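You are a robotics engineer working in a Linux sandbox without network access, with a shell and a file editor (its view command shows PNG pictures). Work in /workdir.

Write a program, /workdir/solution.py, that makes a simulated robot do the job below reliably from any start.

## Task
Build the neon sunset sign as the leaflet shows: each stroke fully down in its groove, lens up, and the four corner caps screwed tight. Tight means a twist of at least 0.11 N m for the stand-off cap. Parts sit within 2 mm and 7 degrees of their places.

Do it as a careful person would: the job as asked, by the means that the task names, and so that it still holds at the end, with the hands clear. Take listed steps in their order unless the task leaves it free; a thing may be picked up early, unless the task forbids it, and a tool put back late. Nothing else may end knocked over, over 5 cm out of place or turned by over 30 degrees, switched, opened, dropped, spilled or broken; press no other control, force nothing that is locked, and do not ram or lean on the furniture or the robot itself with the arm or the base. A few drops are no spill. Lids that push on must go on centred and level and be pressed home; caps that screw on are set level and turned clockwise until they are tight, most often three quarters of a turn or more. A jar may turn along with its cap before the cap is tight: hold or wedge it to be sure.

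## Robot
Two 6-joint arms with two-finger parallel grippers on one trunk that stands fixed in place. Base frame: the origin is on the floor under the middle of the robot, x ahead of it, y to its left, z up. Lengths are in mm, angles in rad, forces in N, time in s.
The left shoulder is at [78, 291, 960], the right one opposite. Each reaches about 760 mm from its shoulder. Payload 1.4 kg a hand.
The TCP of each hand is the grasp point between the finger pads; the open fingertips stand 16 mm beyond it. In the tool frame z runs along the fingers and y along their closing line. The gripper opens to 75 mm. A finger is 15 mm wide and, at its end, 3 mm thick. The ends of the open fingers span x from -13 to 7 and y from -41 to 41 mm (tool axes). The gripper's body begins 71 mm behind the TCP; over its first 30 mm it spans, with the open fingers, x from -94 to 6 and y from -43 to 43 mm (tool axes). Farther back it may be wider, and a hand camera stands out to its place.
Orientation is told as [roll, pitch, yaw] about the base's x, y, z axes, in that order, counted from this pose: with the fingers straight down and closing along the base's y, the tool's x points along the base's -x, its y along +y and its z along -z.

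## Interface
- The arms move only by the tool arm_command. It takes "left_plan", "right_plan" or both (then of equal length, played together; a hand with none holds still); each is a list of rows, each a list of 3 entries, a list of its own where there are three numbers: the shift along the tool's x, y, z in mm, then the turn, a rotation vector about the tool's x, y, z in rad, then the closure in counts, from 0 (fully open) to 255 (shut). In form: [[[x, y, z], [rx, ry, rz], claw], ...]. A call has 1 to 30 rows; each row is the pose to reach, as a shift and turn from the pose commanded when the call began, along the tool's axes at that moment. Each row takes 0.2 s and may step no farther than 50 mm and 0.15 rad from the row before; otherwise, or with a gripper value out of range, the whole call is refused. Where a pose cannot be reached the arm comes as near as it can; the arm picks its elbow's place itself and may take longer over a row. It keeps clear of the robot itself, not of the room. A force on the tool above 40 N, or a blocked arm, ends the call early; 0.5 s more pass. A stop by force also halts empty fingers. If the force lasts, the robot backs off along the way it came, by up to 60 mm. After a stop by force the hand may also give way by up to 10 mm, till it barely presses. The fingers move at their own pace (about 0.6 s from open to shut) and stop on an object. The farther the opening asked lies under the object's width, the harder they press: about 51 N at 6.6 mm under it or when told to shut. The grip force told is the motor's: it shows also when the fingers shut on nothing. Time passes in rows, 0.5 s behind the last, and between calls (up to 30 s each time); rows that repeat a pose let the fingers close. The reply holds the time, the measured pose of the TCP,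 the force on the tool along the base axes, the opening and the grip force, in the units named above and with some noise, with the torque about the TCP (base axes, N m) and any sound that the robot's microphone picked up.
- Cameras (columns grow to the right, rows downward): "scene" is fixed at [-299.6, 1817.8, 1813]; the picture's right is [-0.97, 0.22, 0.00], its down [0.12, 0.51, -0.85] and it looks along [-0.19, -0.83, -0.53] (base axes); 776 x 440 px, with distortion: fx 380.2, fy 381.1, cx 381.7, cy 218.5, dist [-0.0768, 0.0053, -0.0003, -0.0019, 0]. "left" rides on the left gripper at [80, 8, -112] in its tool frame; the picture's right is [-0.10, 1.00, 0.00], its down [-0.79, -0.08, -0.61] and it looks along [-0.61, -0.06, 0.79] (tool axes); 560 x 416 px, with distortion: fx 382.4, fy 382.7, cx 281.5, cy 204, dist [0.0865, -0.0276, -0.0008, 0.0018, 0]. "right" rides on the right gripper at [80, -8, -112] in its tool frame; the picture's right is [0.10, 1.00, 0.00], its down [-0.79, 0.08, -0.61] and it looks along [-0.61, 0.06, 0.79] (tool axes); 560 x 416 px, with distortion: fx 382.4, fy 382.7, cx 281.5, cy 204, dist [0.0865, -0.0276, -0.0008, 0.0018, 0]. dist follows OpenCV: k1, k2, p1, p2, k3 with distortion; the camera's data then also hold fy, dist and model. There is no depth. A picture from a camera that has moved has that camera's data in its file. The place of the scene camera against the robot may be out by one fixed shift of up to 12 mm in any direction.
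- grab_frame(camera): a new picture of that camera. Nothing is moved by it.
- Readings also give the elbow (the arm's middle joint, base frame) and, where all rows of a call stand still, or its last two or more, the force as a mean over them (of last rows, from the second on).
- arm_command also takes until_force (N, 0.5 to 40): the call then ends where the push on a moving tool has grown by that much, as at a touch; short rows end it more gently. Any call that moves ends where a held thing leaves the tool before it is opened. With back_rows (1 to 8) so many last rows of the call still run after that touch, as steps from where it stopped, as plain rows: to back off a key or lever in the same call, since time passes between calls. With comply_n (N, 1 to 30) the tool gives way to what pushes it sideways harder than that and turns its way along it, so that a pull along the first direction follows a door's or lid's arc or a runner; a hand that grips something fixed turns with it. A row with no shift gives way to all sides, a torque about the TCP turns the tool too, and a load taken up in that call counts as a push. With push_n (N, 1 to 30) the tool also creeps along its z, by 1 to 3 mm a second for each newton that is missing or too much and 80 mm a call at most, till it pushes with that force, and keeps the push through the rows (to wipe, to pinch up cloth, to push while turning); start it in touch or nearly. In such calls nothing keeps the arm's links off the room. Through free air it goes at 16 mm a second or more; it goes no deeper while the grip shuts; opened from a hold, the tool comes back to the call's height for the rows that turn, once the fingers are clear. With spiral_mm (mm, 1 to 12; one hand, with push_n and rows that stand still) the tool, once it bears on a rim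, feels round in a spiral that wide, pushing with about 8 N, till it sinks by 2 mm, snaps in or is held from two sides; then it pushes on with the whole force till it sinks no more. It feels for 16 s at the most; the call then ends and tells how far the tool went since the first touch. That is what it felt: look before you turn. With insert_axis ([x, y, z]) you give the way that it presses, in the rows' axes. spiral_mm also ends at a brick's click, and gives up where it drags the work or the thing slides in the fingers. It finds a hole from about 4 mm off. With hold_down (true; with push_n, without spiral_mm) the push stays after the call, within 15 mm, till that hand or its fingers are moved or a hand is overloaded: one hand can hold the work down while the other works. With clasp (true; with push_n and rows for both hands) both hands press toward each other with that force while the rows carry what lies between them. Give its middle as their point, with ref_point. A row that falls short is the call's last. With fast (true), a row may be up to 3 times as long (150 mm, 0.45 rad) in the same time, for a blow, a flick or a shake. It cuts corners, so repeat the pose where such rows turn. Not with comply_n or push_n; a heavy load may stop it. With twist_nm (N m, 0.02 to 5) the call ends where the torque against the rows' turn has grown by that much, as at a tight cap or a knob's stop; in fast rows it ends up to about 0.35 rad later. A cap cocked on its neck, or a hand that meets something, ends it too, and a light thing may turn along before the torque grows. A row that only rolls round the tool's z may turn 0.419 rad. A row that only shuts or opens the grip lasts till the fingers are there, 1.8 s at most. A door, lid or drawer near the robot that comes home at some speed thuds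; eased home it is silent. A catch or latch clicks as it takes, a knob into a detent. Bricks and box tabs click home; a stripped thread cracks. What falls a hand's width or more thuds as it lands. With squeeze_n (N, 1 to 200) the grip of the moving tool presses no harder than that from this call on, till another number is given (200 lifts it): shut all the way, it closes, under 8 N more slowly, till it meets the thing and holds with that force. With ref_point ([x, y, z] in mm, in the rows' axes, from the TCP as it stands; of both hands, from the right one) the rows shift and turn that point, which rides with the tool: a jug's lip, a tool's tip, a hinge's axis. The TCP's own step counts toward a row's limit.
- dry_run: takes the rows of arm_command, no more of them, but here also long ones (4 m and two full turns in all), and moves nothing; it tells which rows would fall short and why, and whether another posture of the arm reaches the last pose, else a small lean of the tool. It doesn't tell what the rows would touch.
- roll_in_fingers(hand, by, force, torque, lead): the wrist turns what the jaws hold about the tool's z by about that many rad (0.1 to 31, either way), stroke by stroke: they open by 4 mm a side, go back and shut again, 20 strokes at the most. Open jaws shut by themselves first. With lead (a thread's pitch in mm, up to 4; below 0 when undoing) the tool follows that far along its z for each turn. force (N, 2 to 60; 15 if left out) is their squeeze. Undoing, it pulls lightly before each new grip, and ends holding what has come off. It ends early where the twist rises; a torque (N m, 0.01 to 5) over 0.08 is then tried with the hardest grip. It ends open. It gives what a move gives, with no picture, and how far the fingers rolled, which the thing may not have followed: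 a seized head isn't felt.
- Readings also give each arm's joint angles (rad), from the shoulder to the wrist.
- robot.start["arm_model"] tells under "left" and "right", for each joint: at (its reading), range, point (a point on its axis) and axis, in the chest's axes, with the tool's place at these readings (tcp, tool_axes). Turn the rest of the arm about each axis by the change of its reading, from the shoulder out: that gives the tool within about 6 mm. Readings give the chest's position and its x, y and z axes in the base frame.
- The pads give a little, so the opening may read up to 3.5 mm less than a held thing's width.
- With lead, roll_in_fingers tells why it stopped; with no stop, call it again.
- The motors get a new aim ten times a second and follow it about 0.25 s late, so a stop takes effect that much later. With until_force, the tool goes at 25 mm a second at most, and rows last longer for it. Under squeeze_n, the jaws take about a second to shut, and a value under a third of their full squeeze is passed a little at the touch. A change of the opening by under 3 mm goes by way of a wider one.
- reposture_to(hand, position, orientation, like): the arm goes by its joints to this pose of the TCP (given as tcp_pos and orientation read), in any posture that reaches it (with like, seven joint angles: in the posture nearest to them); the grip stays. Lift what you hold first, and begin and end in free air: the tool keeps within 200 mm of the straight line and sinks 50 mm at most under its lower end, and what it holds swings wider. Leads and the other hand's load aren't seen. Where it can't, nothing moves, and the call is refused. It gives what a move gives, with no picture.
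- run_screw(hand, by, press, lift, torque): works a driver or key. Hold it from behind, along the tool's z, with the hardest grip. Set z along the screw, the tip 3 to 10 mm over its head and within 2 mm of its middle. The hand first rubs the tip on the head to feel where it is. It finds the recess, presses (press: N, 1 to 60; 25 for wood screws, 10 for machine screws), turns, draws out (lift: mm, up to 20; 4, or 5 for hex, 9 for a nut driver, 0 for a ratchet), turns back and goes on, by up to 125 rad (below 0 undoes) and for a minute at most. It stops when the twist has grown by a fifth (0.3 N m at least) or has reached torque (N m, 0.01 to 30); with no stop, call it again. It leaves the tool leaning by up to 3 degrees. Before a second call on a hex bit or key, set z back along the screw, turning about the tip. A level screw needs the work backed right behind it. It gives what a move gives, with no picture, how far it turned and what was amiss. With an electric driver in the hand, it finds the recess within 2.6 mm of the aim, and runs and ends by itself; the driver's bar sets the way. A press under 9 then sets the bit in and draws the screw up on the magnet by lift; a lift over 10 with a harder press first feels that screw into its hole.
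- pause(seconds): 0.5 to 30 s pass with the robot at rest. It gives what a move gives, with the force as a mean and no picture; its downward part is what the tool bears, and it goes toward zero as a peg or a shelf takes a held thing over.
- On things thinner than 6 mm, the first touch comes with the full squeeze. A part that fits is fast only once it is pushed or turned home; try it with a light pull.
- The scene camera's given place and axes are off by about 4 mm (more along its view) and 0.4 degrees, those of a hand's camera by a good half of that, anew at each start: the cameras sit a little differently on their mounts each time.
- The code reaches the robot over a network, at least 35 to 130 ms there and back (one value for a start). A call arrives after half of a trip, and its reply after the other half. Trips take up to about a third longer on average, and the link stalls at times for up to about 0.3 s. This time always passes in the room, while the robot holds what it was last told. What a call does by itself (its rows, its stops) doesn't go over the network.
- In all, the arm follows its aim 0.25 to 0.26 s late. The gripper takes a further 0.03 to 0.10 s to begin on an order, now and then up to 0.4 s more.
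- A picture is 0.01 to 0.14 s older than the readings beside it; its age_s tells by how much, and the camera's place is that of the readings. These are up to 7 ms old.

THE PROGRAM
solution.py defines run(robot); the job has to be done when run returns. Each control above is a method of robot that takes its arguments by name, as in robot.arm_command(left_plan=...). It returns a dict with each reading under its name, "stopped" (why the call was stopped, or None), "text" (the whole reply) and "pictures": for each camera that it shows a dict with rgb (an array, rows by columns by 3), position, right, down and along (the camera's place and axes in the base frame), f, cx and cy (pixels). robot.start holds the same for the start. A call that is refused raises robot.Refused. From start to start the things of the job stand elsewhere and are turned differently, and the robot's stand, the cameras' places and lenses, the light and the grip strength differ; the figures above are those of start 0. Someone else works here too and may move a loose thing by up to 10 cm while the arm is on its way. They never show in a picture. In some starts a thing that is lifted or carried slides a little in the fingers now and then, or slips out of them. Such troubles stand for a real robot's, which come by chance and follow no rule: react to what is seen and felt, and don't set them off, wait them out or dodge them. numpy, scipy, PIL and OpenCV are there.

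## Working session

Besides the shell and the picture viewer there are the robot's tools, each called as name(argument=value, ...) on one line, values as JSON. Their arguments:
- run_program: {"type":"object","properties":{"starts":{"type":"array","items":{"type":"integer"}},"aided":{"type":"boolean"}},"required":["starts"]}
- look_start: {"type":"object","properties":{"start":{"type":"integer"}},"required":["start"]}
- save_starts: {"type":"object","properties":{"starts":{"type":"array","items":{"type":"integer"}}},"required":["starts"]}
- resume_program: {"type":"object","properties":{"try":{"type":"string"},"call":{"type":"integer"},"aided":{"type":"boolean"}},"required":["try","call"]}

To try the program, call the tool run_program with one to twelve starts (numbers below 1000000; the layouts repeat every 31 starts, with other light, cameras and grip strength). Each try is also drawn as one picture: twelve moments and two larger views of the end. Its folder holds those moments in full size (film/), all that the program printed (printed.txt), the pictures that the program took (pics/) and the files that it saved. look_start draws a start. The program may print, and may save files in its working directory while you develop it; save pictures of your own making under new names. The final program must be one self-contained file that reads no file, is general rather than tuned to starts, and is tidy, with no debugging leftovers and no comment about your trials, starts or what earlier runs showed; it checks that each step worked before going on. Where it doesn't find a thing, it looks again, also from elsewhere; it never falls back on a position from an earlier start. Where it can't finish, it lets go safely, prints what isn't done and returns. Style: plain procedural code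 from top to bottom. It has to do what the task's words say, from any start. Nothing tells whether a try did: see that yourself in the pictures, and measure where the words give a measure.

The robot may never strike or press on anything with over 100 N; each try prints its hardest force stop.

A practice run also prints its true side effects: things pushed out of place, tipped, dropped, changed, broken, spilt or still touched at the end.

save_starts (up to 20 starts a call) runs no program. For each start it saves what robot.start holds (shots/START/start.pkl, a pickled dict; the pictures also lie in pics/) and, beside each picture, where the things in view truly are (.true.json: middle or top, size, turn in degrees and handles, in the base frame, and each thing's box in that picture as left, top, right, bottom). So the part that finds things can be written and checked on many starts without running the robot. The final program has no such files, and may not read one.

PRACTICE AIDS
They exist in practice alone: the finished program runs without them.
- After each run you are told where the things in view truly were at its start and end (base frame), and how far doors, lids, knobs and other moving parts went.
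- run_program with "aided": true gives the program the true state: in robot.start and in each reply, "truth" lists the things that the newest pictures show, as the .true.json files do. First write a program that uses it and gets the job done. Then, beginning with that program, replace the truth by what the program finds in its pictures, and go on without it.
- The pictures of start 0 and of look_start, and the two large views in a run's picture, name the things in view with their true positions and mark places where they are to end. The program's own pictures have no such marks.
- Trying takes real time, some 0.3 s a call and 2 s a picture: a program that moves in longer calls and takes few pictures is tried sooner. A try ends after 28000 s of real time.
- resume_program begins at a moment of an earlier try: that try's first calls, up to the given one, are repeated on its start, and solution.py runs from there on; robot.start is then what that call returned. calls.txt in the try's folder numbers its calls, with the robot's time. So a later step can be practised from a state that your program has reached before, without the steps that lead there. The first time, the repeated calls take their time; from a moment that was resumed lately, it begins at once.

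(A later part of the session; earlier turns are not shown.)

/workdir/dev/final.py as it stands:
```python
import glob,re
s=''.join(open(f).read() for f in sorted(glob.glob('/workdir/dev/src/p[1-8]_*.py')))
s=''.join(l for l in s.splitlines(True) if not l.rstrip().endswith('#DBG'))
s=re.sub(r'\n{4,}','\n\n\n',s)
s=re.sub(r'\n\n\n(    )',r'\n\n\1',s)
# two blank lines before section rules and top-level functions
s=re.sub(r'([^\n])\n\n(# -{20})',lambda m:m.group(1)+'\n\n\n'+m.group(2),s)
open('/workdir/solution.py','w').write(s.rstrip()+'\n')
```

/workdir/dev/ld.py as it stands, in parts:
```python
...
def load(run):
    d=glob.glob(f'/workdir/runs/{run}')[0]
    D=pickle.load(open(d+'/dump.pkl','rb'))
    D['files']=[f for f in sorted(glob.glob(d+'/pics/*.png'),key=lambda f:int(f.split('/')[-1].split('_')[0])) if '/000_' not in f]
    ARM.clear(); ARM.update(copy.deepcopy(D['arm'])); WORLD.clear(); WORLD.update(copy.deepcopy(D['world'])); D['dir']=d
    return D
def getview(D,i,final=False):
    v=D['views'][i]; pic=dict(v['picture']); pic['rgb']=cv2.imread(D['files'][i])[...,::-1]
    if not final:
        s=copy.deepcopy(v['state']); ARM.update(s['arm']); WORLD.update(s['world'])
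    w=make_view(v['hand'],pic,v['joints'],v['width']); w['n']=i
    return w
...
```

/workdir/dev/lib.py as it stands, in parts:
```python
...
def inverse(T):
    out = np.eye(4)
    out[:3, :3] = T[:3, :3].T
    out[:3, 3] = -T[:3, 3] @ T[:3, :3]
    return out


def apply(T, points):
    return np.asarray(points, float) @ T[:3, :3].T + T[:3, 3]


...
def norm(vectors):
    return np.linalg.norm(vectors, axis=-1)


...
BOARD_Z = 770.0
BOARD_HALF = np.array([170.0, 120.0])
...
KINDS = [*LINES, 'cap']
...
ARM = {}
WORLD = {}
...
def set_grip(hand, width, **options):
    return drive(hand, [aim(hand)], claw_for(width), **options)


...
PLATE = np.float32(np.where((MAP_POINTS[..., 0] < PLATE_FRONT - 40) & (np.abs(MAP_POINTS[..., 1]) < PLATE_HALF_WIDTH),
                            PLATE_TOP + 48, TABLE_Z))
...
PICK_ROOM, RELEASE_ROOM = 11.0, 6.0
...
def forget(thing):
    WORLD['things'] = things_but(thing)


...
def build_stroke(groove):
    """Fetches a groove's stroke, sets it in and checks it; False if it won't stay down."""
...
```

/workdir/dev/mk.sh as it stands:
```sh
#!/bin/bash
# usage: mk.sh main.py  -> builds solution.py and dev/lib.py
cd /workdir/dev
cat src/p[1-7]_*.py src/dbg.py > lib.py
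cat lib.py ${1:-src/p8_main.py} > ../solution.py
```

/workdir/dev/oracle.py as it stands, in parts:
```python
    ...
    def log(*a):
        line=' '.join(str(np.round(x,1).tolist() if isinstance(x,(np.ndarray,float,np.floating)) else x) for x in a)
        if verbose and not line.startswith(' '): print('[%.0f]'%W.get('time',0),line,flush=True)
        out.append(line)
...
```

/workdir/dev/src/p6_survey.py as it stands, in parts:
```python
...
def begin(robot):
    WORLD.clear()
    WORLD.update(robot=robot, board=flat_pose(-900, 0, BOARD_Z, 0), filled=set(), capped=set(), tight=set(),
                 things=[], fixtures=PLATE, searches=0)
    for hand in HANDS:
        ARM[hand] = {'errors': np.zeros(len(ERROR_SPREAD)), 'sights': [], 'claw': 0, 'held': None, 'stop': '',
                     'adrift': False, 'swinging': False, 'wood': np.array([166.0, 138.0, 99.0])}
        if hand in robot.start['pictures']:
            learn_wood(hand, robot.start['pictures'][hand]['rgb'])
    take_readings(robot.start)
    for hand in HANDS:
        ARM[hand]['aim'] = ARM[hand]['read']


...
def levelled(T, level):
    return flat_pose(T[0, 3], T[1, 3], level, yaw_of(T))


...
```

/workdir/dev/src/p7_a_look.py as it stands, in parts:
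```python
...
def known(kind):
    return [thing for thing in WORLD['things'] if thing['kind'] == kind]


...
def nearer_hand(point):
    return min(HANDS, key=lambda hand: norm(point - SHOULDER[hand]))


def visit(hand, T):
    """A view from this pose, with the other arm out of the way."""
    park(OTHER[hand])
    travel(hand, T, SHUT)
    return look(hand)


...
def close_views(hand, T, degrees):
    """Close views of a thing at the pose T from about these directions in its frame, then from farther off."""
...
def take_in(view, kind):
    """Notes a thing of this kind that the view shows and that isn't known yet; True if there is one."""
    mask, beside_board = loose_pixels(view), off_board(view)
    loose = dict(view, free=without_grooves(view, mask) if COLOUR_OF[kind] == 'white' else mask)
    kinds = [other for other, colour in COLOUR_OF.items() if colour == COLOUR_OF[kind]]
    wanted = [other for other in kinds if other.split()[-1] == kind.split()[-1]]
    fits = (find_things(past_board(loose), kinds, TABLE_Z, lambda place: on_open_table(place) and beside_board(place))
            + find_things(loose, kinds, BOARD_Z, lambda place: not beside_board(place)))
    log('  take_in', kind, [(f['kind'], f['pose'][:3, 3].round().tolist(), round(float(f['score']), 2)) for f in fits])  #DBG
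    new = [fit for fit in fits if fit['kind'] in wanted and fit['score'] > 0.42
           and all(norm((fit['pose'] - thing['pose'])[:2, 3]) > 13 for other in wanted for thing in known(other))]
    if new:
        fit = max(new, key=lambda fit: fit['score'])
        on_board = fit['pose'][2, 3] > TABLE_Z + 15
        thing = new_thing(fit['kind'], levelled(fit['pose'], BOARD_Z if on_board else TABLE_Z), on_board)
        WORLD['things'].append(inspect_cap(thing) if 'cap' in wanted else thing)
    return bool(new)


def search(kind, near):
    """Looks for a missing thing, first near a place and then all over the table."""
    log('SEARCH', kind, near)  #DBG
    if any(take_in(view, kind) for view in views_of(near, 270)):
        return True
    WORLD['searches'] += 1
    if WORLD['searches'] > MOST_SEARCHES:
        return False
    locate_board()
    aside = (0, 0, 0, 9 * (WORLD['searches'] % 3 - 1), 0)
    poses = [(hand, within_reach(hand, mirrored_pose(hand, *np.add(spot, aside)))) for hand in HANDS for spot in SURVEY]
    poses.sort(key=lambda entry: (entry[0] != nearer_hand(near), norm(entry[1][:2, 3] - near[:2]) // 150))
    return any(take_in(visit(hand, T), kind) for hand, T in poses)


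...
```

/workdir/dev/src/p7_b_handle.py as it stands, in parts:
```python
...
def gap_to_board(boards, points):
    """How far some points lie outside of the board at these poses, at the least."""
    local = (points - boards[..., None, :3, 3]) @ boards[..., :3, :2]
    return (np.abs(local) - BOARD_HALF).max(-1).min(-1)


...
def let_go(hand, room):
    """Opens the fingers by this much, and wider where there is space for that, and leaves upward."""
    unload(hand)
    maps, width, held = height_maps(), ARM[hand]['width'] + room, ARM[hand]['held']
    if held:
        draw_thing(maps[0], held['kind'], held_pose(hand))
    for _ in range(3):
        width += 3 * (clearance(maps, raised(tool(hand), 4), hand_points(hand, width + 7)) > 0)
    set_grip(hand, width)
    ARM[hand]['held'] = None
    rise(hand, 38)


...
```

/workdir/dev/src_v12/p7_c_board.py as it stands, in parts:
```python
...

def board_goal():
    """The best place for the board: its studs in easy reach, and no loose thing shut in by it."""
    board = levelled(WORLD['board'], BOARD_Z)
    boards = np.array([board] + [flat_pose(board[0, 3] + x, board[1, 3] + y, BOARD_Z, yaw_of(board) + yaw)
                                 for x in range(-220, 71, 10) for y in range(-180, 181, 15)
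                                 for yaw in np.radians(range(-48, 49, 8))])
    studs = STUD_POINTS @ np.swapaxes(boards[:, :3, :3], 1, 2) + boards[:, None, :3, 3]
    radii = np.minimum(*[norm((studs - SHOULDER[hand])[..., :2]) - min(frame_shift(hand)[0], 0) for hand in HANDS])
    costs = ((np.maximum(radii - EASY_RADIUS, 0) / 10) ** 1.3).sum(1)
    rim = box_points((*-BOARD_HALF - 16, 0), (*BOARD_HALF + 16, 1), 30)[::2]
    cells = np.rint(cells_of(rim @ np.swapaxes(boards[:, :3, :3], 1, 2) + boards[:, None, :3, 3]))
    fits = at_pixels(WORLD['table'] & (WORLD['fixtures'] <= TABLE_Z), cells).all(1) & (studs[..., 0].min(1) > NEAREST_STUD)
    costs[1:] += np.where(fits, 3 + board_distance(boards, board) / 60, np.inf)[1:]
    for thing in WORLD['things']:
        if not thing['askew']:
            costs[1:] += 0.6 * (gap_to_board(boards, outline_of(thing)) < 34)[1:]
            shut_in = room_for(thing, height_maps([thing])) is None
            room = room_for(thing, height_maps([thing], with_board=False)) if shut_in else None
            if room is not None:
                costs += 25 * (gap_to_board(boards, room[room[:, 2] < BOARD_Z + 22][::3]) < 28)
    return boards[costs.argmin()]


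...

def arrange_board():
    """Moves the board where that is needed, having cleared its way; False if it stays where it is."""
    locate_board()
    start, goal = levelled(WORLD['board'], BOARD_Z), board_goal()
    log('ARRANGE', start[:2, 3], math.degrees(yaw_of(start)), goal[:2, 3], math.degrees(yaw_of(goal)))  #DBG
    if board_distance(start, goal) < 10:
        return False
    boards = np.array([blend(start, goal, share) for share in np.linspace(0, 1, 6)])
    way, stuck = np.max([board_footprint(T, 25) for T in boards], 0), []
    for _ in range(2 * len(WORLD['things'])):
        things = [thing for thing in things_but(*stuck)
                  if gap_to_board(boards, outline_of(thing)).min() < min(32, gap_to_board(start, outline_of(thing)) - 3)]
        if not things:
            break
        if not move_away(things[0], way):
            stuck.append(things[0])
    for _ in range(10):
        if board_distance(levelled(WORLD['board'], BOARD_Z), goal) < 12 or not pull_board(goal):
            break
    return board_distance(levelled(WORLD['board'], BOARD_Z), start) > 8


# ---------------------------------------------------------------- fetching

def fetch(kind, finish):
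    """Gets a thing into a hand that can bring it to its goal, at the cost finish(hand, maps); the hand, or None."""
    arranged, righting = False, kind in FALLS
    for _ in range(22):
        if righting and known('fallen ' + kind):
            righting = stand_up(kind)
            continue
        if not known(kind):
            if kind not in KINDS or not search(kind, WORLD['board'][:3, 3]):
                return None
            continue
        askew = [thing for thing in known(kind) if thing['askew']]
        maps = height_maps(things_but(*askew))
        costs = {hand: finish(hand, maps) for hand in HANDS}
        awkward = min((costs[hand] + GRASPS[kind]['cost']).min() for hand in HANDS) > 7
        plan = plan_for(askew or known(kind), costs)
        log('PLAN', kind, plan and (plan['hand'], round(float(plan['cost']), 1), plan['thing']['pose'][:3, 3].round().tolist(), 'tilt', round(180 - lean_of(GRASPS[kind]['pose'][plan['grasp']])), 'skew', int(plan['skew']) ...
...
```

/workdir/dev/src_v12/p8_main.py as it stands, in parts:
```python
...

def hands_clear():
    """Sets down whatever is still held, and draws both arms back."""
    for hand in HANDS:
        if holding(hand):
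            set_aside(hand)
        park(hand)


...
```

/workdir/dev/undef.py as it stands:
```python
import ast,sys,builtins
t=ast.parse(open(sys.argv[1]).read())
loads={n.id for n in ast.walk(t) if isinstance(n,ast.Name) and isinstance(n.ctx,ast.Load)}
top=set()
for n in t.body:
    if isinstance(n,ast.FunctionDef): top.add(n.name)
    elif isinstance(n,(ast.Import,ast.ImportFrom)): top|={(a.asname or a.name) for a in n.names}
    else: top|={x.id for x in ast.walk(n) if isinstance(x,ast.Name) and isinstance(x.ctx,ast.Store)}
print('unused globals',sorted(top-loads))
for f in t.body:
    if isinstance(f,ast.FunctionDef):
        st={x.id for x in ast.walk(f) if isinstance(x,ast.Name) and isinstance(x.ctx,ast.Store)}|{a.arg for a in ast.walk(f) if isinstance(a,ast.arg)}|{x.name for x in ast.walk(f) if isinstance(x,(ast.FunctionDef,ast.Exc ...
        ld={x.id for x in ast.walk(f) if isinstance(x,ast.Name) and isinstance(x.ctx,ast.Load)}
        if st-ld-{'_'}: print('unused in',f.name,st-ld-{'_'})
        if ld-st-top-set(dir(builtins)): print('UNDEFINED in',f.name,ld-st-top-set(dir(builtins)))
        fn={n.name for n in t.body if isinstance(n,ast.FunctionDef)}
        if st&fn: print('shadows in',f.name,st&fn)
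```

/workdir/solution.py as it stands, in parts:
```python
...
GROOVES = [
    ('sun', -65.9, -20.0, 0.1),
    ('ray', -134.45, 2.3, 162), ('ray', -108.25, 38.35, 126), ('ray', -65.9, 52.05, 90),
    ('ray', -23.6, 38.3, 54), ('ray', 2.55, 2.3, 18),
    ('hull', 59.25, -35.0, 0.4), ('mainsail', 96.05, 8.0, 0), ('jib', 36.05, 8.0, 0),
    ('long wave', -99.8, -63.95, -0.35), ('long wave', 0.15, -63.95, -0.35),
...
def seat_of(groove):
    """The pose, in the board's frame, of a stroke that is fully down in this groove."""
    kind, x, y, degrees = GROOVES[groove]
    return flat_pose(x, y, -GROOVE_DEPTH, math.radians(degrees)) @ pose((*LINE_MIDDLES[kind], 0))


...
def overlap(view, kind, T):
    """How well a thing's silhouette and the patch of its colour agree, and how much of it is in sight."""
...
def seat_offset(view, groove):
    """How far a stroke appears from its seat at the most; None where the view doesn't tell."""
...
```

View /tmp/a.png

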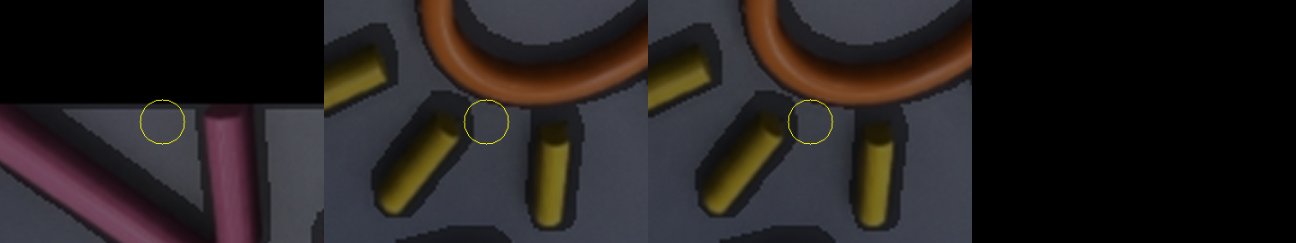

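```bash
cd /workdir/dev; python - <<'E'
def sub(f,a,b):
    s=open(f).read(); assert s.count(a)==1,(f,a,s.count(a)); open(f,'w').write(s.replace(a,b))
f='src/p7_a_look.py'
sub(f,'''    new = [fit for fit in fits if fit['kind'] in wanted and fit['score'] > 0.42
           and all(norm((fit['pose'] - thing['pose'])[:2, 3]) > 13 for other in wanted for thing in known(other))]
''','''    hints = [fit for fit in fits if fit['kind'] in wanted
             and all(norm((fit['pose'] - thing['pose'])[:2, 3]) > 13 for other in wanted for thing in known(other))]
    WORLD['hints'] += hints
    new = [fit for fit in hints if fit['score'] > 0.42]
''')
sub(f,'''    """Looks for a missing thing, first near a place and then all over the table."""
    log('SEARCH', kind, near)  #DBG
''','''    """Looks for a missing thing: near a place, then all over the table, then closely at whatever resembled it."""
    log('SEARCH', kind, near)  #DBG
    WORLD['hints'] = []
''')
sub(f,'''    return any(take_in(visit(hand, T), kind) for hand, T in poses)
''','''    if any(take_in(visit(hand, T), kind) for hand, T in poses):
        return True
    hints = [fit['pose'] for fit in sorted(WORLD['hints'], key=lambda fit: -fit['score'])[:4]]
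    return any(take_in(view, kind) for T in hints
               for _, view in zip(range(2), close_views(nearer_hand(T[:3, 3]), T, range(0, 360, 90))))
''')
f='src/p6_survey.py'
sub(f,"things=[], fixtures=PLATE, searches=0)","things=[], fixtures=PLATE, searches=0, hints=[], slips={})")
f='src/p7_b_handle.py'
sub(f,'''    ARM[hand]['held'] = None
    set_grip(hand, ARM[hand]['width'] + PICK_ROOM)
''','''    ARM[hand]['held'], WORLD['slips'][kind] = None, below
    set_grip(hand, ARM[hand]['width'] + PICK_ROOM)
''')
f='src/p7_c_board.py'
sub(f,'''def board_goal():
    """The best place for the board: its studs in easy reach, and no loose thing shut in by it."""''','''def board_goal(uncover):
    """The best place for the board: its studs in easy reach, these points uncovered, and no loose thing shut in."""''')
sub(f,'''    for thing in WORLD['things']:
        if not thing['askew']:
''','''    for point in uncover:
        costs += 60 * (gap_to_board(boards, point[None]) < 30)
    for thing in WORLD['things']:
        if not thing['askew']:
''')
sub(f,"def arrange_board():","def arrange_board(uncover=()):")
sub(f,"board_goal()\n","board_goal(uncover)\n")
sub(f,'''# ---------------------------------------------------------------- fetching

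''','''# ---------------------------------------------------------------- fetching

def search_under_board(kind):
    """Draws the board away from where a thing slipped, as it may have rolled in under it, and looks for it again."""
    place, board = WORLD['slips'].pop(kind, None), levelled(WORLD['board'], BOARD_Z)
    if place is not None and gap_to_board(board, place[None]) < 150:
        place = apply(board, (*np.clip(apply(inverse(board), place)[:2], 45 - BOARD_HALF, BOARD_HALF - 45), -20))
        arrange_board([place])
    return search(kind, board[:3, 3] if place is None else place)


''')
sub(f,"if kind not in KINDS or not search(kind, WORLD['board'][:3, 3]):","if kind not in KINDS or not (search(kind, WORLD['board'][:3, 3]) or search_under_board(kind)):")
E
./mk.sh; grep -n "board_goal\|^KINDS" src/*.py oracle*.py; cat oracle.py; sed -n '158,170p' ../runs/036_start125/calls.txt | cut -c1-160
```

```text
src/p1_geom.py:219:KINDS = [*LINES, 'cap']
src/p7_c_board.py:32:def board_goal(uncover):
src/p7_c_board.py:107:    start, goal = levelled(WORLD['board'], BOARD_Z), board_goal(uncover)
# whole-job dry run: kinematic robot, oracle vision; catches slips in the code and dead ends in the planning
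import sys,time,os,types,math,pickle,numpy as np
src=open('/workdir/dev/lib.py').read()+open('/workdir/dev/src/p8_main.py').read()
def make(s,verbose):
    M=types.ModuleType('m'); exec(compile(src,'/workdir/dev/full.py','exec'),M.__dict__); g=M.__dict__
    import ld
    W,A=M.WORLD,M.ARM; out=[]
    def log(*a):
        line=' '.join(str(np.round(x,1).tolist() if isinstance(x,(np.ndarray,float,np.floating)) else x) for x in a)
        if verbose and not line.startswith(' '): print('[%.0f]'%W.get('time',0),line,flush=True)
        out.append(line)
    g['log']=log; g['trace']=lambda *a:W.setdefault('calls',0); g['keep_view']=lambda *a:None; g['dump']=lambda:None
    class Fake:
        class Refused(Exception): pass
        def __init__(r):
            r.start=pickle.load(open(f'/workdir/shots/{s}/start.pkl','rb')); r.r=dict(r.start); r.T={}; r.shut={h:0 for h in M.HANDS}
            for h in M.HANDS:
                T=M.pose(r.r[h+'_tcp_pos']); T[:3,:3]=M.Rotation.from_euler('xyz',r.r[h+'_orientation']).as_matrix()@M.FINGERS_DOWN; r.T[h]=T
        def arm_command(r,**k):
            for h in M.HANDS:
                if h+'_plan' in k:
                    p=k[h+'_plan']; prev=np.eye(4); f=3 if k.get('fast') else 1
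                    for row in p:
                        T=M.pose(row[0],row[1]); d=M.inverse(prev)@T; assert M.norm(d[:3,3])<=50*f and M.norm(M.turn_of(d))<=.15*f; prev=T
                    r.T[h]=r.T[h]@T; r.r[h+'_tcp_pos']=r.T[h][:3,3].tolist(); r.r[h+'_orientation']=M.Rotation.from_matrix(r.T[h][:3,:3]@M.FINGERS_DOWN).as_euler('xyz').tolist()
                    r.r[h+'_width']=max(75*(1-p[-1][2]/255),r.shut[h])
            r.r['t']+=.2*len(p)+.6; r.r['text']=''; r.r['stopped']=None; return r.r
        def pause(r,seconds): r.r['t']+=seconds+.55; return r.r
        def grab_frame(r,camera): r.r['t']+=.3; return {'pictures':{camera:r.start['pictures'][camera]}}
    R=Fake()
    def survey():
        L=pickle.load(open('/workdir/dev/layouts.pkl','rb'))[s]
        W.update(board=M.levelled(L['board'],770),fixtures=np.maximum(M.PLATE,np.where(M.MAP_POINTS[...,0]<200,740,L['fixtures'])).astype(np.float32),table=L['table'],unseen=L['unseen'])
        n={}
        for k,T in L['things']:
            n[k]=n.get(k,0)+1
            if n[k]<=M.KIT[k]: W['things'].append(M.new_thing(k,T))
        for h in M.HANDS: A[h]['errors']=L['errors'][h]; A[h]['sights']=[0]*9
        log('N',len(W['things'])); return True
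    g['survey']=survey; g['refit']=lambda *a,**k:True; g['see_board']=lambda *a,**k:True; g['locate_board']=lambda *a,**k:True
    g['see_grip']=lambda view,*a:True; g['see_stud']=lambda *a:None
    g['seat_offset']=lambda *a:0.5; g['overlap']=lambda *a:(1,1); g['cap_height']=lambda *a:0.0
    def wrapf(name,before=None,after=None):
        f=g[name]
        def w(*a,**k):
            if before: before(*a,**k)
            x=f(*a,**k); return after(x,*a,**k) if after else x
        g[name]=w
    def shut(h,w): R.shut[h]=w
    wrapf('pick',lambda p:shut(p['hand'],M.GRASPS[p['thing']['kind']]['width'][p['grasp']]-1))
    wrapf('let_go',None,lambda x,h,room:shut(h,0))
    wrapf('pull_board',lambda goal:[shut(h,5) for h in M.HANDS],lambda x,goal:([shut(h,0) for h in M.HANDS],x and W.update(board=goal),x)[2])
    wrapf('press_in',None,lambda x,*a:True); wrapf('press_on',None,lambda x,*a:True)
    wrapf('tighten',lambda stud,way:shut(way['hand'],22),lambda x,stud,way:(shut(way['hand'],0),(True,25.))[1])
    g['see_cap']=lambda *a:True
    def search(kind,near):
        log('SEARCH',kind,near)
        if W.get('raked') is not None and W['raked']['kind']==kind: W['things'].append(W.pop('raked')); return True
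        return False
    g['search']=search
    wrapf('rake',lambda t:W.update(raked=t))
    return M,R,out
if __name__=='__main__':
    open('/workdir/dev/full.py','w').write(src)
    for s in [int(a) for a in sys.argv[1:] if a!='-v']:
        t0=time.time(); M,R,out=make(s,'-v' in sys.argv); M.print=lambda *a:out.append('END '+str(a)); M.run(R)
        c=lambda k:sum(l.startswith(k) for l in out)
        print(s,out[0],'picks',c('closed'),'down',c('DOWN'),'away',c('AWAY'),'pull',c('PULL'),'rake',c('RAKE'),[l for l in out if l.startswith('FAILED')],'tilts',[int(l.split("'tilt', ")[1].split(',')[0]) for l in out if l.startswith('PLAN') and 'tilt' in l and l.endswith("'')")],[l[8:] for l in out if l.startswith('ARRANGE')],'sim %.0f cpu %.0f'%(R.r['t'],time.time()-t0),flush=True)
158 278.4 s arm_command
159 279.5 s pause
160 280.5 s arm_command
161 280.6 s grab_frame
162 283.3 s arm_command
163 284.3 s arm_command
164 285.9 s arm_command
165 286.8 s arm_command
166 287.6 s reposture_to
167 290.6 s arm_command
168 291.7 s pause
169 291.8 s grab_frame
170 296.3 s arm_command
```

```bash
cd /workdir/dev; sed -i "s/\[l for l in out if l.startswith('FAILED')\]/[l for l in out if l.startswith('FAILED') or 'Had to' in l or 'Not done' in l]/" oracle.py; cp -r src src_v13; 
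python - <<'E'
s=open('src/p8_main.py').read()
a=s.index("    arrange_board()\n    for groove"); b=s.index("def hands_clear")
open('x_under.py','w').write(s[:a]+"    log('GROOVE',0)\n    build_stroke(0)\n\n\n"+s[b:])
open('x_under2.py','w').write(s[:a]+"    for t in known('sun'): forget(t)\n    WORLD['slips']['sun']=np.array([608.,155,755])\n    log('FOUND',search_under_board('sun'))\n    build_stroke(0)\n\n\n"+s[b:])
E
./mk.sh x_under.py; (OMP_NUM_THREADS=1 OPENBLAS_NUM_THREADS=1 nohup python oracle.py $(seq 0 30) > or13.txt 2>&1 &)
```

```text
(no output)
```

resume_program(try="036_start125", call=169, aided=true)

```text
start 125: the program ran to its end; ended at 521 s after 131 calls; force stops 0; side effects: none; picture: runs/037_start125/film.png
truly, at the start (base frame, mm): grooved backboard middle [481.0, 70.0, 760.0], turned -90.0 degrees; neon sun middle [645.0, 194.0, 748.0], turned 91.0 degrees; neon ray middle [603.0, 408.0, 748.0], turned 77.0 degrees; neon ray middle [517.0, 304.0, 748.0], turned 47.0 degrees; neon ray middle [562.0, -309.0, 748.0], turned 49.0 degrees; neon ray middle [604.0, -334.0, 748.0], turned -75.0 degrees; neon hull middle [603.0, -185.0, 748.0], turned 86.0 degrees; neon mainsail middle [746.0, 395.0, 748.0], turned -76.0 degrees; neon jib middle [433.0, -254.0, 748.0], turned 80.0 degrees; long neon wave middle [340.0, 332.0, 748.0], turned -147.0 degrees; long neon wave middle [304.0, -406.0, 748.0], turned -173.0 degrees; long neon wave middle [376.0, 500.0, 748.0], turned 168.0 degrees; short neon wave middle [283.0, -164.0, 748.0], turned -78.0 degrees; short neon wave middle [315.0, 224.0, 748.0], turned 43.0 degrees; neon gull middle [530.0, -144.0, 748.0], turned 174.0 degrees; neon gull middle [499.0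, 469.0, 748.0], turned 170.0 degrees
truly, at the end (base frame, mm): grooved backboard middle [390.0, 87.0, 760.0], turned -90.0 degrees; neon sun middle [389.0, 153.0, 774.0], turned 90.0 degrees; neon ray middle [603.0, 408.0, 748.0], turned 77.0 degrees; neon ray middle [517.0, 304.0, 748.0], turned 47.0 degrees; neon ray middle [519.0, -203.0, 748.0], turned -15.0 degrees; neon ray middle [562.0, -309.0, 748.0], turned 49.0 degrees; neon ray middle [604.0, -334.0, 748.0], turned -75.0 degrees; neon hull middle [603.0, -185.0, 748.0], turned 86.0 degrees; neon mainsail middle [746.0, 395.0, 748.0], turned -76.0 degrees; neon jib middle [433.0, -254.0, 748.0], turned 80.0 degrees; long neon wave middle [340.0, 332.0, 748.0], turned -147.0 degrees; long neon wave middle [304.0, -406.0, 748.0], turned -173.0 degrees; long neon wave middle [376.0, 500.0, 748.0], turned 168.0 degrees; short neon wave middle [446.0, 414.0, 748.0], turned -18.0 degrees; neon gull middle [530.0, -144.0, 748.0], turned 174.0 degrees; neon gull middle [499.0, 469.0, 748.0], turned 170.0 degrees
The sun lies under the edge of the board; sliding it out.
Stroke 1, the sun, is in.
Not done: stroke 2 (ray), stroke 3 (ray), stroke 4 (ray), stroke 5 (ray), stroke 6 (ray), stroke 7 (hull), stroke 8 (mainsail), stroke 9 (jib), stroke 10 (long wave), stroke 11 (long wave), stroke 12 (long wave), stroke 13 (short wave), stroke 14 (short wave), stroke 15 (gull), stroke 16 (gull), cap 1, cap 2, cap 3, cap 4
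```

```bash
cd /workdir/dev; sed -n '/GROOVE 0/,$p' ../runs/037_start125/log.txt | cut -c1-200 | head -40; ./mk.sh x_under2.py; cat or13.txt | cut -c1-200
```

```text
[414 c79 v33] GROOVE 0
[414 c79 v33] PLAN sun ('left', 2.2, [527.0, 134.0, 740.0], 'tilt', 0, 'skew', 0, '')
[432 c83 v34]   refit sun [1.81, 5.19, 1.17] 13.87 88 0.96 0.39
[432 c83 v34]   settle [4.74, 8.54, -32.04] [-0.05, 0.25, 13.34] [0.0, -0.0, -8.0]
[435 c85 v34]   calm [-1.23, 0.39, -1.26] 0.78
[436 c86 v34]   settle [1.23, 0.32, 3.75] [-0.18, -0.14, 0.61] [1.0, 0.0, -5.0]
[436 c87 v35]   refit sun [0.37, 1.67, 0.54] 1.86 80 0.94 0.41
[436 c87 v35]   settle [1.89, 2.51, -10.7] [-0.16, -0.19, 2.47] [1.0, 0.0, -5.0]
[440 c89 v35]   settle [-0.7, -0.51, -2.51] [0.02, 0.13, 0.13] [0.0, -0.0, -7.0]
[441 c90 v35]   settle [-0.88, -0.31, -0.51] [0.02, 0.13, 0.13] [0.0, 0.0, -8.0]
[442 c91 v35] closed 7.9 50.2 level 741.7 miss [-0.88, -0.51, -0.28]
[442 c91 v35] SLIDE OUT [1.0, -0.04, 0.0] 25.31
[460 c100 v37]   grip ([-0.4, -0.1, -0.0], 0.8, 0.59) ([-0.3, 0.0, -0.1], 0.87, 0.48)
[460 c100 v37]   shown 0.97 None 
[462 c101 v37] DOWN sun [-0.93, 1.49, 1.22]
[467 c104 v37] PLAN sun ('left', 2.1, [579.0, 233.0, 740.0], 'tilt', 0, 'skew', 0, '')
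[481 c110 v38]   refit sun [-0.45, -0.2, 1.17] 0.04 101 0.97 0.4
[481 c110 v38]   settle [0.51, -0.47, -33.75] [0.13, 0.66, -0.37] [1.0, -0.0, -10.0]
[484 c112 v38]   settle [1.37, -0.67, 2.58] [-0.02, -0.22, -0.15] [2.0, -1.0, -8.0]
[484 c113 v39]   refit sun [0.24, 0.1, 0.39] 0.04 82 0.92 0.42
[484 c113 v39]   settle [1.6, -0.59, -12.0] [0.07, -0.18, -0.11] [2.0, -1.0, -8.0]
[487 c115 v39]   settle [-0.89, -0.3, -0.9] [0.09, -0.13, -0.11] [1.0, -1.0, -8.0]
[488 c116 v39] closed 8.0 50.1 level 741.56 miss [-1.59, 0.11, -0.32]
[488 c117 v40]   grip ([-0.3, 0.0, -0.0], 0.83, 0.54) ([-0.4, 0.0, -0.2], 0.87, 0.48)
[488 c117 v40]   shown 0.94 None 
[488 c117 v40] WAY 0 -88 1 9 14 1.16
[497 c120 v41]   grip ([-0.4, 0.1, -0.0], 0.85, 0.49) ([-0.7, 0.1, 0.1], 0.89, 0.49)
[497 c120 v41]   shown 0.9 0.94 
[497 c120 v41]   board [1.22, -0.1, 0.25] [0.04, -0.22, -0.12] 282 0.9
[497 c120 v41]   joints [0.47, 0.55, 1.76, 0.84, 1.87, 1.62]
[498 c121 v41]   I near [-2.61, -0.49, 3.43] [-13.99, 8.67, 0.28]
[501 c122 v41]   I tap [-2.82, -0.36, -3.48] [-13.9, 9.13, -0.18]
[503 c123 v41]   I along [1.93, -0.7, -2.99] [-14.0, 8.93, -0.53]
[507 c124 v41]   I level [3.4, 0.89, -2.93] [-0.83, 0.37, -1.11]
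[510 c125 v41]   I final [0.2, -0.22, -3.41] [-0.34, 0.55, -0.44]
[518 c130 v42]   board [-1.28, -0.54, -0.06] [-0.08, 0.18, 0.05] 335 0.93
[518 c130 v42]   offset 0 0.66 (64, 0.58) ('neon sun', [389.0, 153.0, 774.0], 90.0, 180, [766.0, 781.0])
0 N 20 picks 27 down 7 away 5 pull 1 rake 0 [] tilts [8, 0, 8, 15, 15, 0, 8, 29, 8, 0, 8, 0, 8, 29, 8, 29, 15, 15, 29, 0] ['[501.3, -29.7] -95.7 [421.3, -29.7] -87.7', '[421.3, -29.7] -87.7 [421.3, -2
1 N 20 picks 26 down 6 away 3 pull 1 rake 0 [] tilts [0, 8, 16, 15, 22, 29, 24, 22, 0, 0, 8, 0, 0, 8, 8, 35, 8, 15, 0, 8] ['[478.0, 54.7] -92.5 [388.0, 69.7] -92.5', '[388.0, 69.7] -92.5 [388.0, 69.7]
2 N 20 picks 23 down 3 away 3 pull 1 rake 0 [] tilts [8, 0, 22, 29, 15, 35, 22, 29, 15, 0, 8, 29, 8, 0, 22, 8, 8, 15, 22, 0] ['[461.9, -12.1] -93.4 [391.9, 2.9] -93.4', '[391.9, 2.9] -93.4 [391.9, 2.9
3 N 20 picks 27 down 7 away 5 pull 1 rake 0 [] tilts [8, 8, 8, 15, 8, 29, 8, 35, 8, 0, 8, 15, 8, 35, 35, 29, 29, 15, 15, 0] ['[482.7, -62.1] -90.4 [422.7, -17.1] -90.4', '[422.7, -17.1] -90.4 [422.7, 
4 N 20 picks 23 down 3 away 0 pull 0 rake 0 [] tilts [8, 15, 22, 29, 0, 29, 8, 29, 8, 0, 8, 29, 0, 15, 29, 22, 15, 15, 0, 0] ['[423.2, -85.8] -84.6 [423.2, -85.8] -84.6', '[423.2, -85.8] -84.6 [423.2,
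5 N 20 picks 25 down 5 away 0 pull 0 rake 0 [] tilts [8, 0, 15, 15, 0, 35, 0, 22, 0, 0, 8, 22, 15, 8, 29, 15, 15, 8, 8, 8] ['[398.9, -69.5] -94.0 [398.9, -69.5] -94.0', '[398.9, -69.5] -94.0 [398.9, -
6 N 20 picks 28 down 8 away 5 pull 1 rake 0 [] tilts [8, 8, 15, 15, 22, 8, 8, 22, 0, 0, 15, 8, 0, 15, 8, 0, 15, 8, 0, 0] ['[512.7, -113.7] -89.1 [412.7, -83.7] -81.1', '[412.7, -83.7] -81.1 [412.7, -8
7 N 20 picks 27 down 7 away 4 pull 1 rake 0 [] tilts [8, 0, 22, 22, 15, 29, 8, 15, 8, 0, 8, 0, 0, 8, 8, 29, 15, 8, 0, 8] ['[484.8, -65.6] -90.7 [424.8, -35.6] -82.7', '[424.8, -35.6] -82.7 [424.8, -35
8 N 20 picks 33 down 13 away 5 pull 1 rake 0 [] tilts [8, 8, 8, 22, 22, 8, 8, 8, 35, 15, 8, 8, 22, 0, 8, 22, 15, 22, 0, 22] ['[537.2, -159.9] -89.8 [427.2, -294.9] -89.8', '[427.2, -294.9] -89.8 [427.
9 N 20 picks 22 down 2 away 2 pull 1 rake 0 [] tilts [8, 8, 15, 29, 22, 16, 0, 29, 8, 8, 29, 29, 0, 29, 8, 35, 15, 15, 0, 15] ['[474.0, 30.2] -84.6 [424.0, 15.2] -92.6', '[424.0, 15.2] -92.6 [424.0, 1
10 N 20 picks 24 down 4 away 3 pull 1 rake 0 [] tilts [8, 0, 8, 22, 15, 22, 22, 22, 0, 8, 0, 35, 0, 0, 8, 29, 15, 8, 29, 8] ['[496.5, -21.6] -85.4 [416.5, -21.6] -85.4', '[416.5, -21.6] -85.4 [416.5, 
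11 N 20 picks 30 down 10 away 8 pull 1 rake 0 [] tilts [8, 8, 8, 8, 8, 35, 22, 16, 29, 16, 15, 8, 29, 22, 0, 8, 15, 15, 0, 15] ['[591.8, 7.2] 86.7 [421.8, 37.2] 86.7', '[421.8, 37.2] 86.7 [421.8, 37.2
12 N 20 picks 33 down 13 away 5 pull 1 rake 3 [] tilts [8, 8, 15, 29, 29, 50, 15, 8, 50, 50, 35, 15, 8, 8, 15, 15, 29, 29, 41, 22, 29, 29, 29] ['[603.6, -56.7] -91.1 [483.6, 33.3] -91.1', '[483.6, 33.
13 N 20 picks 27 down 7 away 1 pull 0 rake 0 [] tilts [8, 8, 8, 22, 22, 0, 8, 22, 0, 8, 0, 15, 8, 15, 22, 15, 29, 22, 8, 0] ['[406.3, -117.9] -83.9 [406.3, -117.9] -83.9', '[406.3, -117.9] -83.9 [406.
14 N 20 picks 30 down 10 away 5 pull 1 rake 0 [] tilts [8, 0, 8, 29, 8, 15, 0, 29, 8, 8, 8, 15, 0, 8, 8, 8, 15, 29, 24, 24] ['[357.0, 97.4] -89.3 [357.0, 97.4] -89.3', '[357.0, 97.4] -89.3 [407.0, 262
15 N 20 picks 26 down 6 away 4 pull 1 rake 0 [] tilts [0, 15, 29, 35, 22, 8, 8, 15, 22, 8, 8, 15, 8, 22, 8, 29, 15, 15, 0, 15] ['[531.9, -26.7] -91.9 [421.9, 3.3] -91.9', '[421.9, 3.3] -91.9 [421.9, 3
16 N 20 picks 33 down 13 away 7 pull 1 rake 0 [] tilts [0, 8, 22, 29, 22, 8, 8, 15, 8, 8, 8, 15, 8, 0, 0, 29, 15, 15, 0, 0] ['[532.7, -100.8] -89.1 [422.7, -10.8] -89.1', '[422.7, -10.8] -89.1 [422.7,
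17 N 20 picks 33 down 13 away 7 pull 1 rake 3 [] tilts [16, 8, 8, 22, 8, 50, 0, 8, 8, 46, 35, 15, 8, 22, 8, 0, 22, 8, 8, 15, 15, 29, 0] ['[532.3, -48.9] 94.4 [422.3, -33.9] 94.4', '[422.3, -33.9] 94.4
18 N 20 picks 22 down 2 away 0 pull 0 rake 0 [] tilts [8, 0, 22, 15, 8, 15, 8, 22, 0, 0, 8, 0, 0, 15, 0, 16, 15, 22, 0, 0] ['[426.2, -61.8] -88.6 [426.2, -61.8] -88.6', '[426.2, -61.8] -88.6 [426.2, -
19 N 20 picks 40 down 20 away 10 pull 2 rake 2 [] tilts [8, 29, 0, 8, 8, 50, 46, 0, 8, 8, 8, 8, 8, 8, 8, 8, 8, 29, 15, 22, 22, 15] ['[528.2, -56.3] -179.0 [498.2, -236.3] 133.0', '[498.2, -236.3] 133.
20 N 20 picks 31 down 11 away 6 pull 1 rake 1 [] tilts [8, 0, 22, 29, 8, 8, 8, 15, 46, 8, 8, 8, 8, 8, 8, 8, 29, 15, 15, 0, 0] ['[531.5, -60.7] -90.3 [421.5, -15.7] -90.3', '[421.5, -15.7] -90.3 [421.5
```

resume_program(try="036_start125", call=169, aided=true)

```text
start 125: the program ran to its end; ended at 734 s after 262 calls; force stops 0; side effects: none; picture: runs/038_start125/film.png
truly, at the start (base frame, mm): grooved backboard middle [481.0, 70.0, 760.0], turned -90.0 degrees; neon sun middle [645.0, 194.0, 748.0], turned 91.0 degrees; neon ray middle [603.0, 408.0, 748.0], turned 77.0 degrees; neon ray middle [517.0, 304.0, 748.0], turned 47.0 degrees; neon ray middle [562.0, -309.0, 748.0], turned 49.0 degrees; neon ray middle [604.0, -334.0, 748.0], turned -75.0 degrees; neon hull middle [603.0, -185.0, 748.0], turned 86.0 degrees; neon mainsail middle [746.0, 395.0, 748.0], turned -76.0 degrees; neon jib middle [433.0, -254.0, 748.0], turned 80.0 degrees; long neon wave middle [340.0, 332.0, 748.0], turned -147.0 degrees; long neon wave middle [304.0, -406.0, 748.0], turned -173.0 degrees; long neon wave middle [376.0, 500.0, 748.0], turned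 168.0 degrees; short neon wave middle [283.0, -164.0, 748.0], turned -78.0 degrees; short neon wave middle [315.0, 224.0, 748.0], turned 43.0 degrees; neon gull middle [530.0, -144.0, 748.0], turned 174.0 degrees; neon gull middle [499.0, 469.0, 748.0], turned 170.0 degrees
truly, at the end (base frame, mm): grooved backboard middle [395.0, -35.0, 760.0], turned -89.0 degrees; neon sun middle [394.0, 31.0, 774.0], turned 91.0 degrees; neon ray middle [603.0, 408.0, 748.0], turned 77.0 degrees; neon ray middle [517.0, 304.0, 748.0], turned 47.0 degrees; neon ray middle [476.0, -257.0, 748.0], turned 2.0 degrees; neon ray middle [562.0, -309.0, 748.0], turned 49.0 degrees; neon ray middle [604.0, -334.0, 748.0], turned -75.0 degrees; neon hull middle [603.0, -185.0, 748.0], turned 86.0 degrees; neon mainsail middle [746.0, 395.0, 748.0], turned -76.0 degrees; neon jib middle [405.0, -307.0, 748.0], turned -177.0 degrees; long neon wave middle [340.0, 332.0, 748.0], turned -147.0 degrees; long neon wave middle [304.0, -406.0, 748.0], turned -173.0 degrees; long neon wave middle [376.0, 500.0, 748.0], turned 168.0 degrees; short neon wave middle [348.0, 435.0, 748.0], turned 23.0 degrees; short neon wave middle [446.0, 414.0, 748.0], turned -18.0 degrees; neon gull middle [458.0, -352.0, 748.0], turned -179.0 degrees
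The sun lies under the edge of the board; sliding it out.
Stroke 1, the sun, is in.
Not done: stroke 2 (ray), stroke 3 (ray), stroke 4 (ray), stroke 5 (ray), stroke 6 (ray), stroke 7 (hull), stroke 8 (mainsail), stroke 9 (jib), stroke 10 (long wave), stroke 11 (long wave), stroke 12 (long wave), stroke 13 (short wave), stroke 14 (short wave), stroke 15 (gull), stroke 16 (gull), cap 1, cap 2, cap 3, cap 4
```

```bash
cd /workdir/dev; cat > t31.py <<'E'
from ld import *
lib.log=lambda *a:None
for run in ['036_start124','036_start126','036_start130','036_start134']:
    D=load(run)
    for line in [l for l in open(D['dir']+'/log.txt') if 'DOUBTFUL' in l]:
        n=int(re.search(r' v(\d+)\]',line).group(1)); doubtful=set(range(16))
        for i in range(n-4,n+1):
            v=getview(D,i)
            for g in sorted(doubtful):
                seat=WORLD['board']@seat_of(g)
                if overlap(v,GROOVES[g][0],seat)[1]>0.9 and norm((seat-v['camera'])[:3,3])<270:
                    o=seat_offset(v,g)
                    if o is not None and o<1.2: doubtful-={g}
        print(run,line.strip(),sorted(doubtful))
E
python t31.py; cut -c1-60 or13.txt | tail -11; python final.py; python undef.py ../solution.py; wc -l ../solution.py; python oracle2.py 3 | cut -c1-200; cp ../solution.py final_v13.py; diff final_v11.py final_v13.py | grep -c '^[<>]'; awk 'length>130' ../solution.py | wc -l
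```

```text
036_start124 [1201 c679 v160] DOUBTFUL [] [8]
036_start124 [2048 c1165 v230] DOUBTFUL [] []
036_start126 [1106 c600 v144] DOUBTFUL [15] [15]
036_start126 [2048 c1107 v214] DOUBTFUL [15] [15]
036_start130 [1298 c707 v165] DOUBTFUL [14] [6, 8, 14]
036_start130 [2099 c1139 v226] DOUBTFUL [14] [6, 8, 14]
036_start134 [1129 c618 v146] DOUBTFUL [15] [8, 15]
036_start134 [2008 c1105 v210] DOUBTFUL [14, 15] [14, 15]
20 N 20 picks 31 down 11 away 6 pull 1 rake 1 [] tilts [8, 0
21 N 20 picks 30 down 10 away 6 pull 1 rake 0 [] tilts [0, 0
22 N 20 picks 24 down 4 away 0 pull 1 rake 0 [] tilts [8, 0,
23 N 20 picks 30 down 10 away 4 pull 1 rake 2 [] tilts [8, 0
24 N 20 picks 28 down 8 away 4 pull 1 rake 0 [] tilts [22, 8
25 N 20 picks 22 down 2 away 0 pull 0 rake 0 [] tilts [8, 8,
26 N 20 picks 36 down 16 away 10 pull 1 rake 2 [] tilts [50,
27 N 20 picks 28 down 8 away 3 pull 1 rake 0 [] tilts [8, 8,
28 N 20 picks 31 down 11 away 4 pull 1 rake 2 [] tilts [0, 0
29 N 20 picks 28 down 8 away 6 pull 1 rake 0 [] tilts [15, 8
30 N 20 picks 27 down 7 away 2 pull 1 rake 0 [] tilts [8, 29
unused globals ['_', 'run']
unused in find_things {'place'}
unused in rake {'maps'}
unused in stand_up {'maps'}
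2831 ../solution.py
3 ["END ('Stroke 15, the gull, is in.',)", "END ('Stroke 16, the gull, is in.',)", "END ('Cap 3 is tight after 4.0 turns.',)", "END ('Cap 4 is tight after 4.0 turns.',)", "END ('Cap 1 is tight after 4
173
3
```

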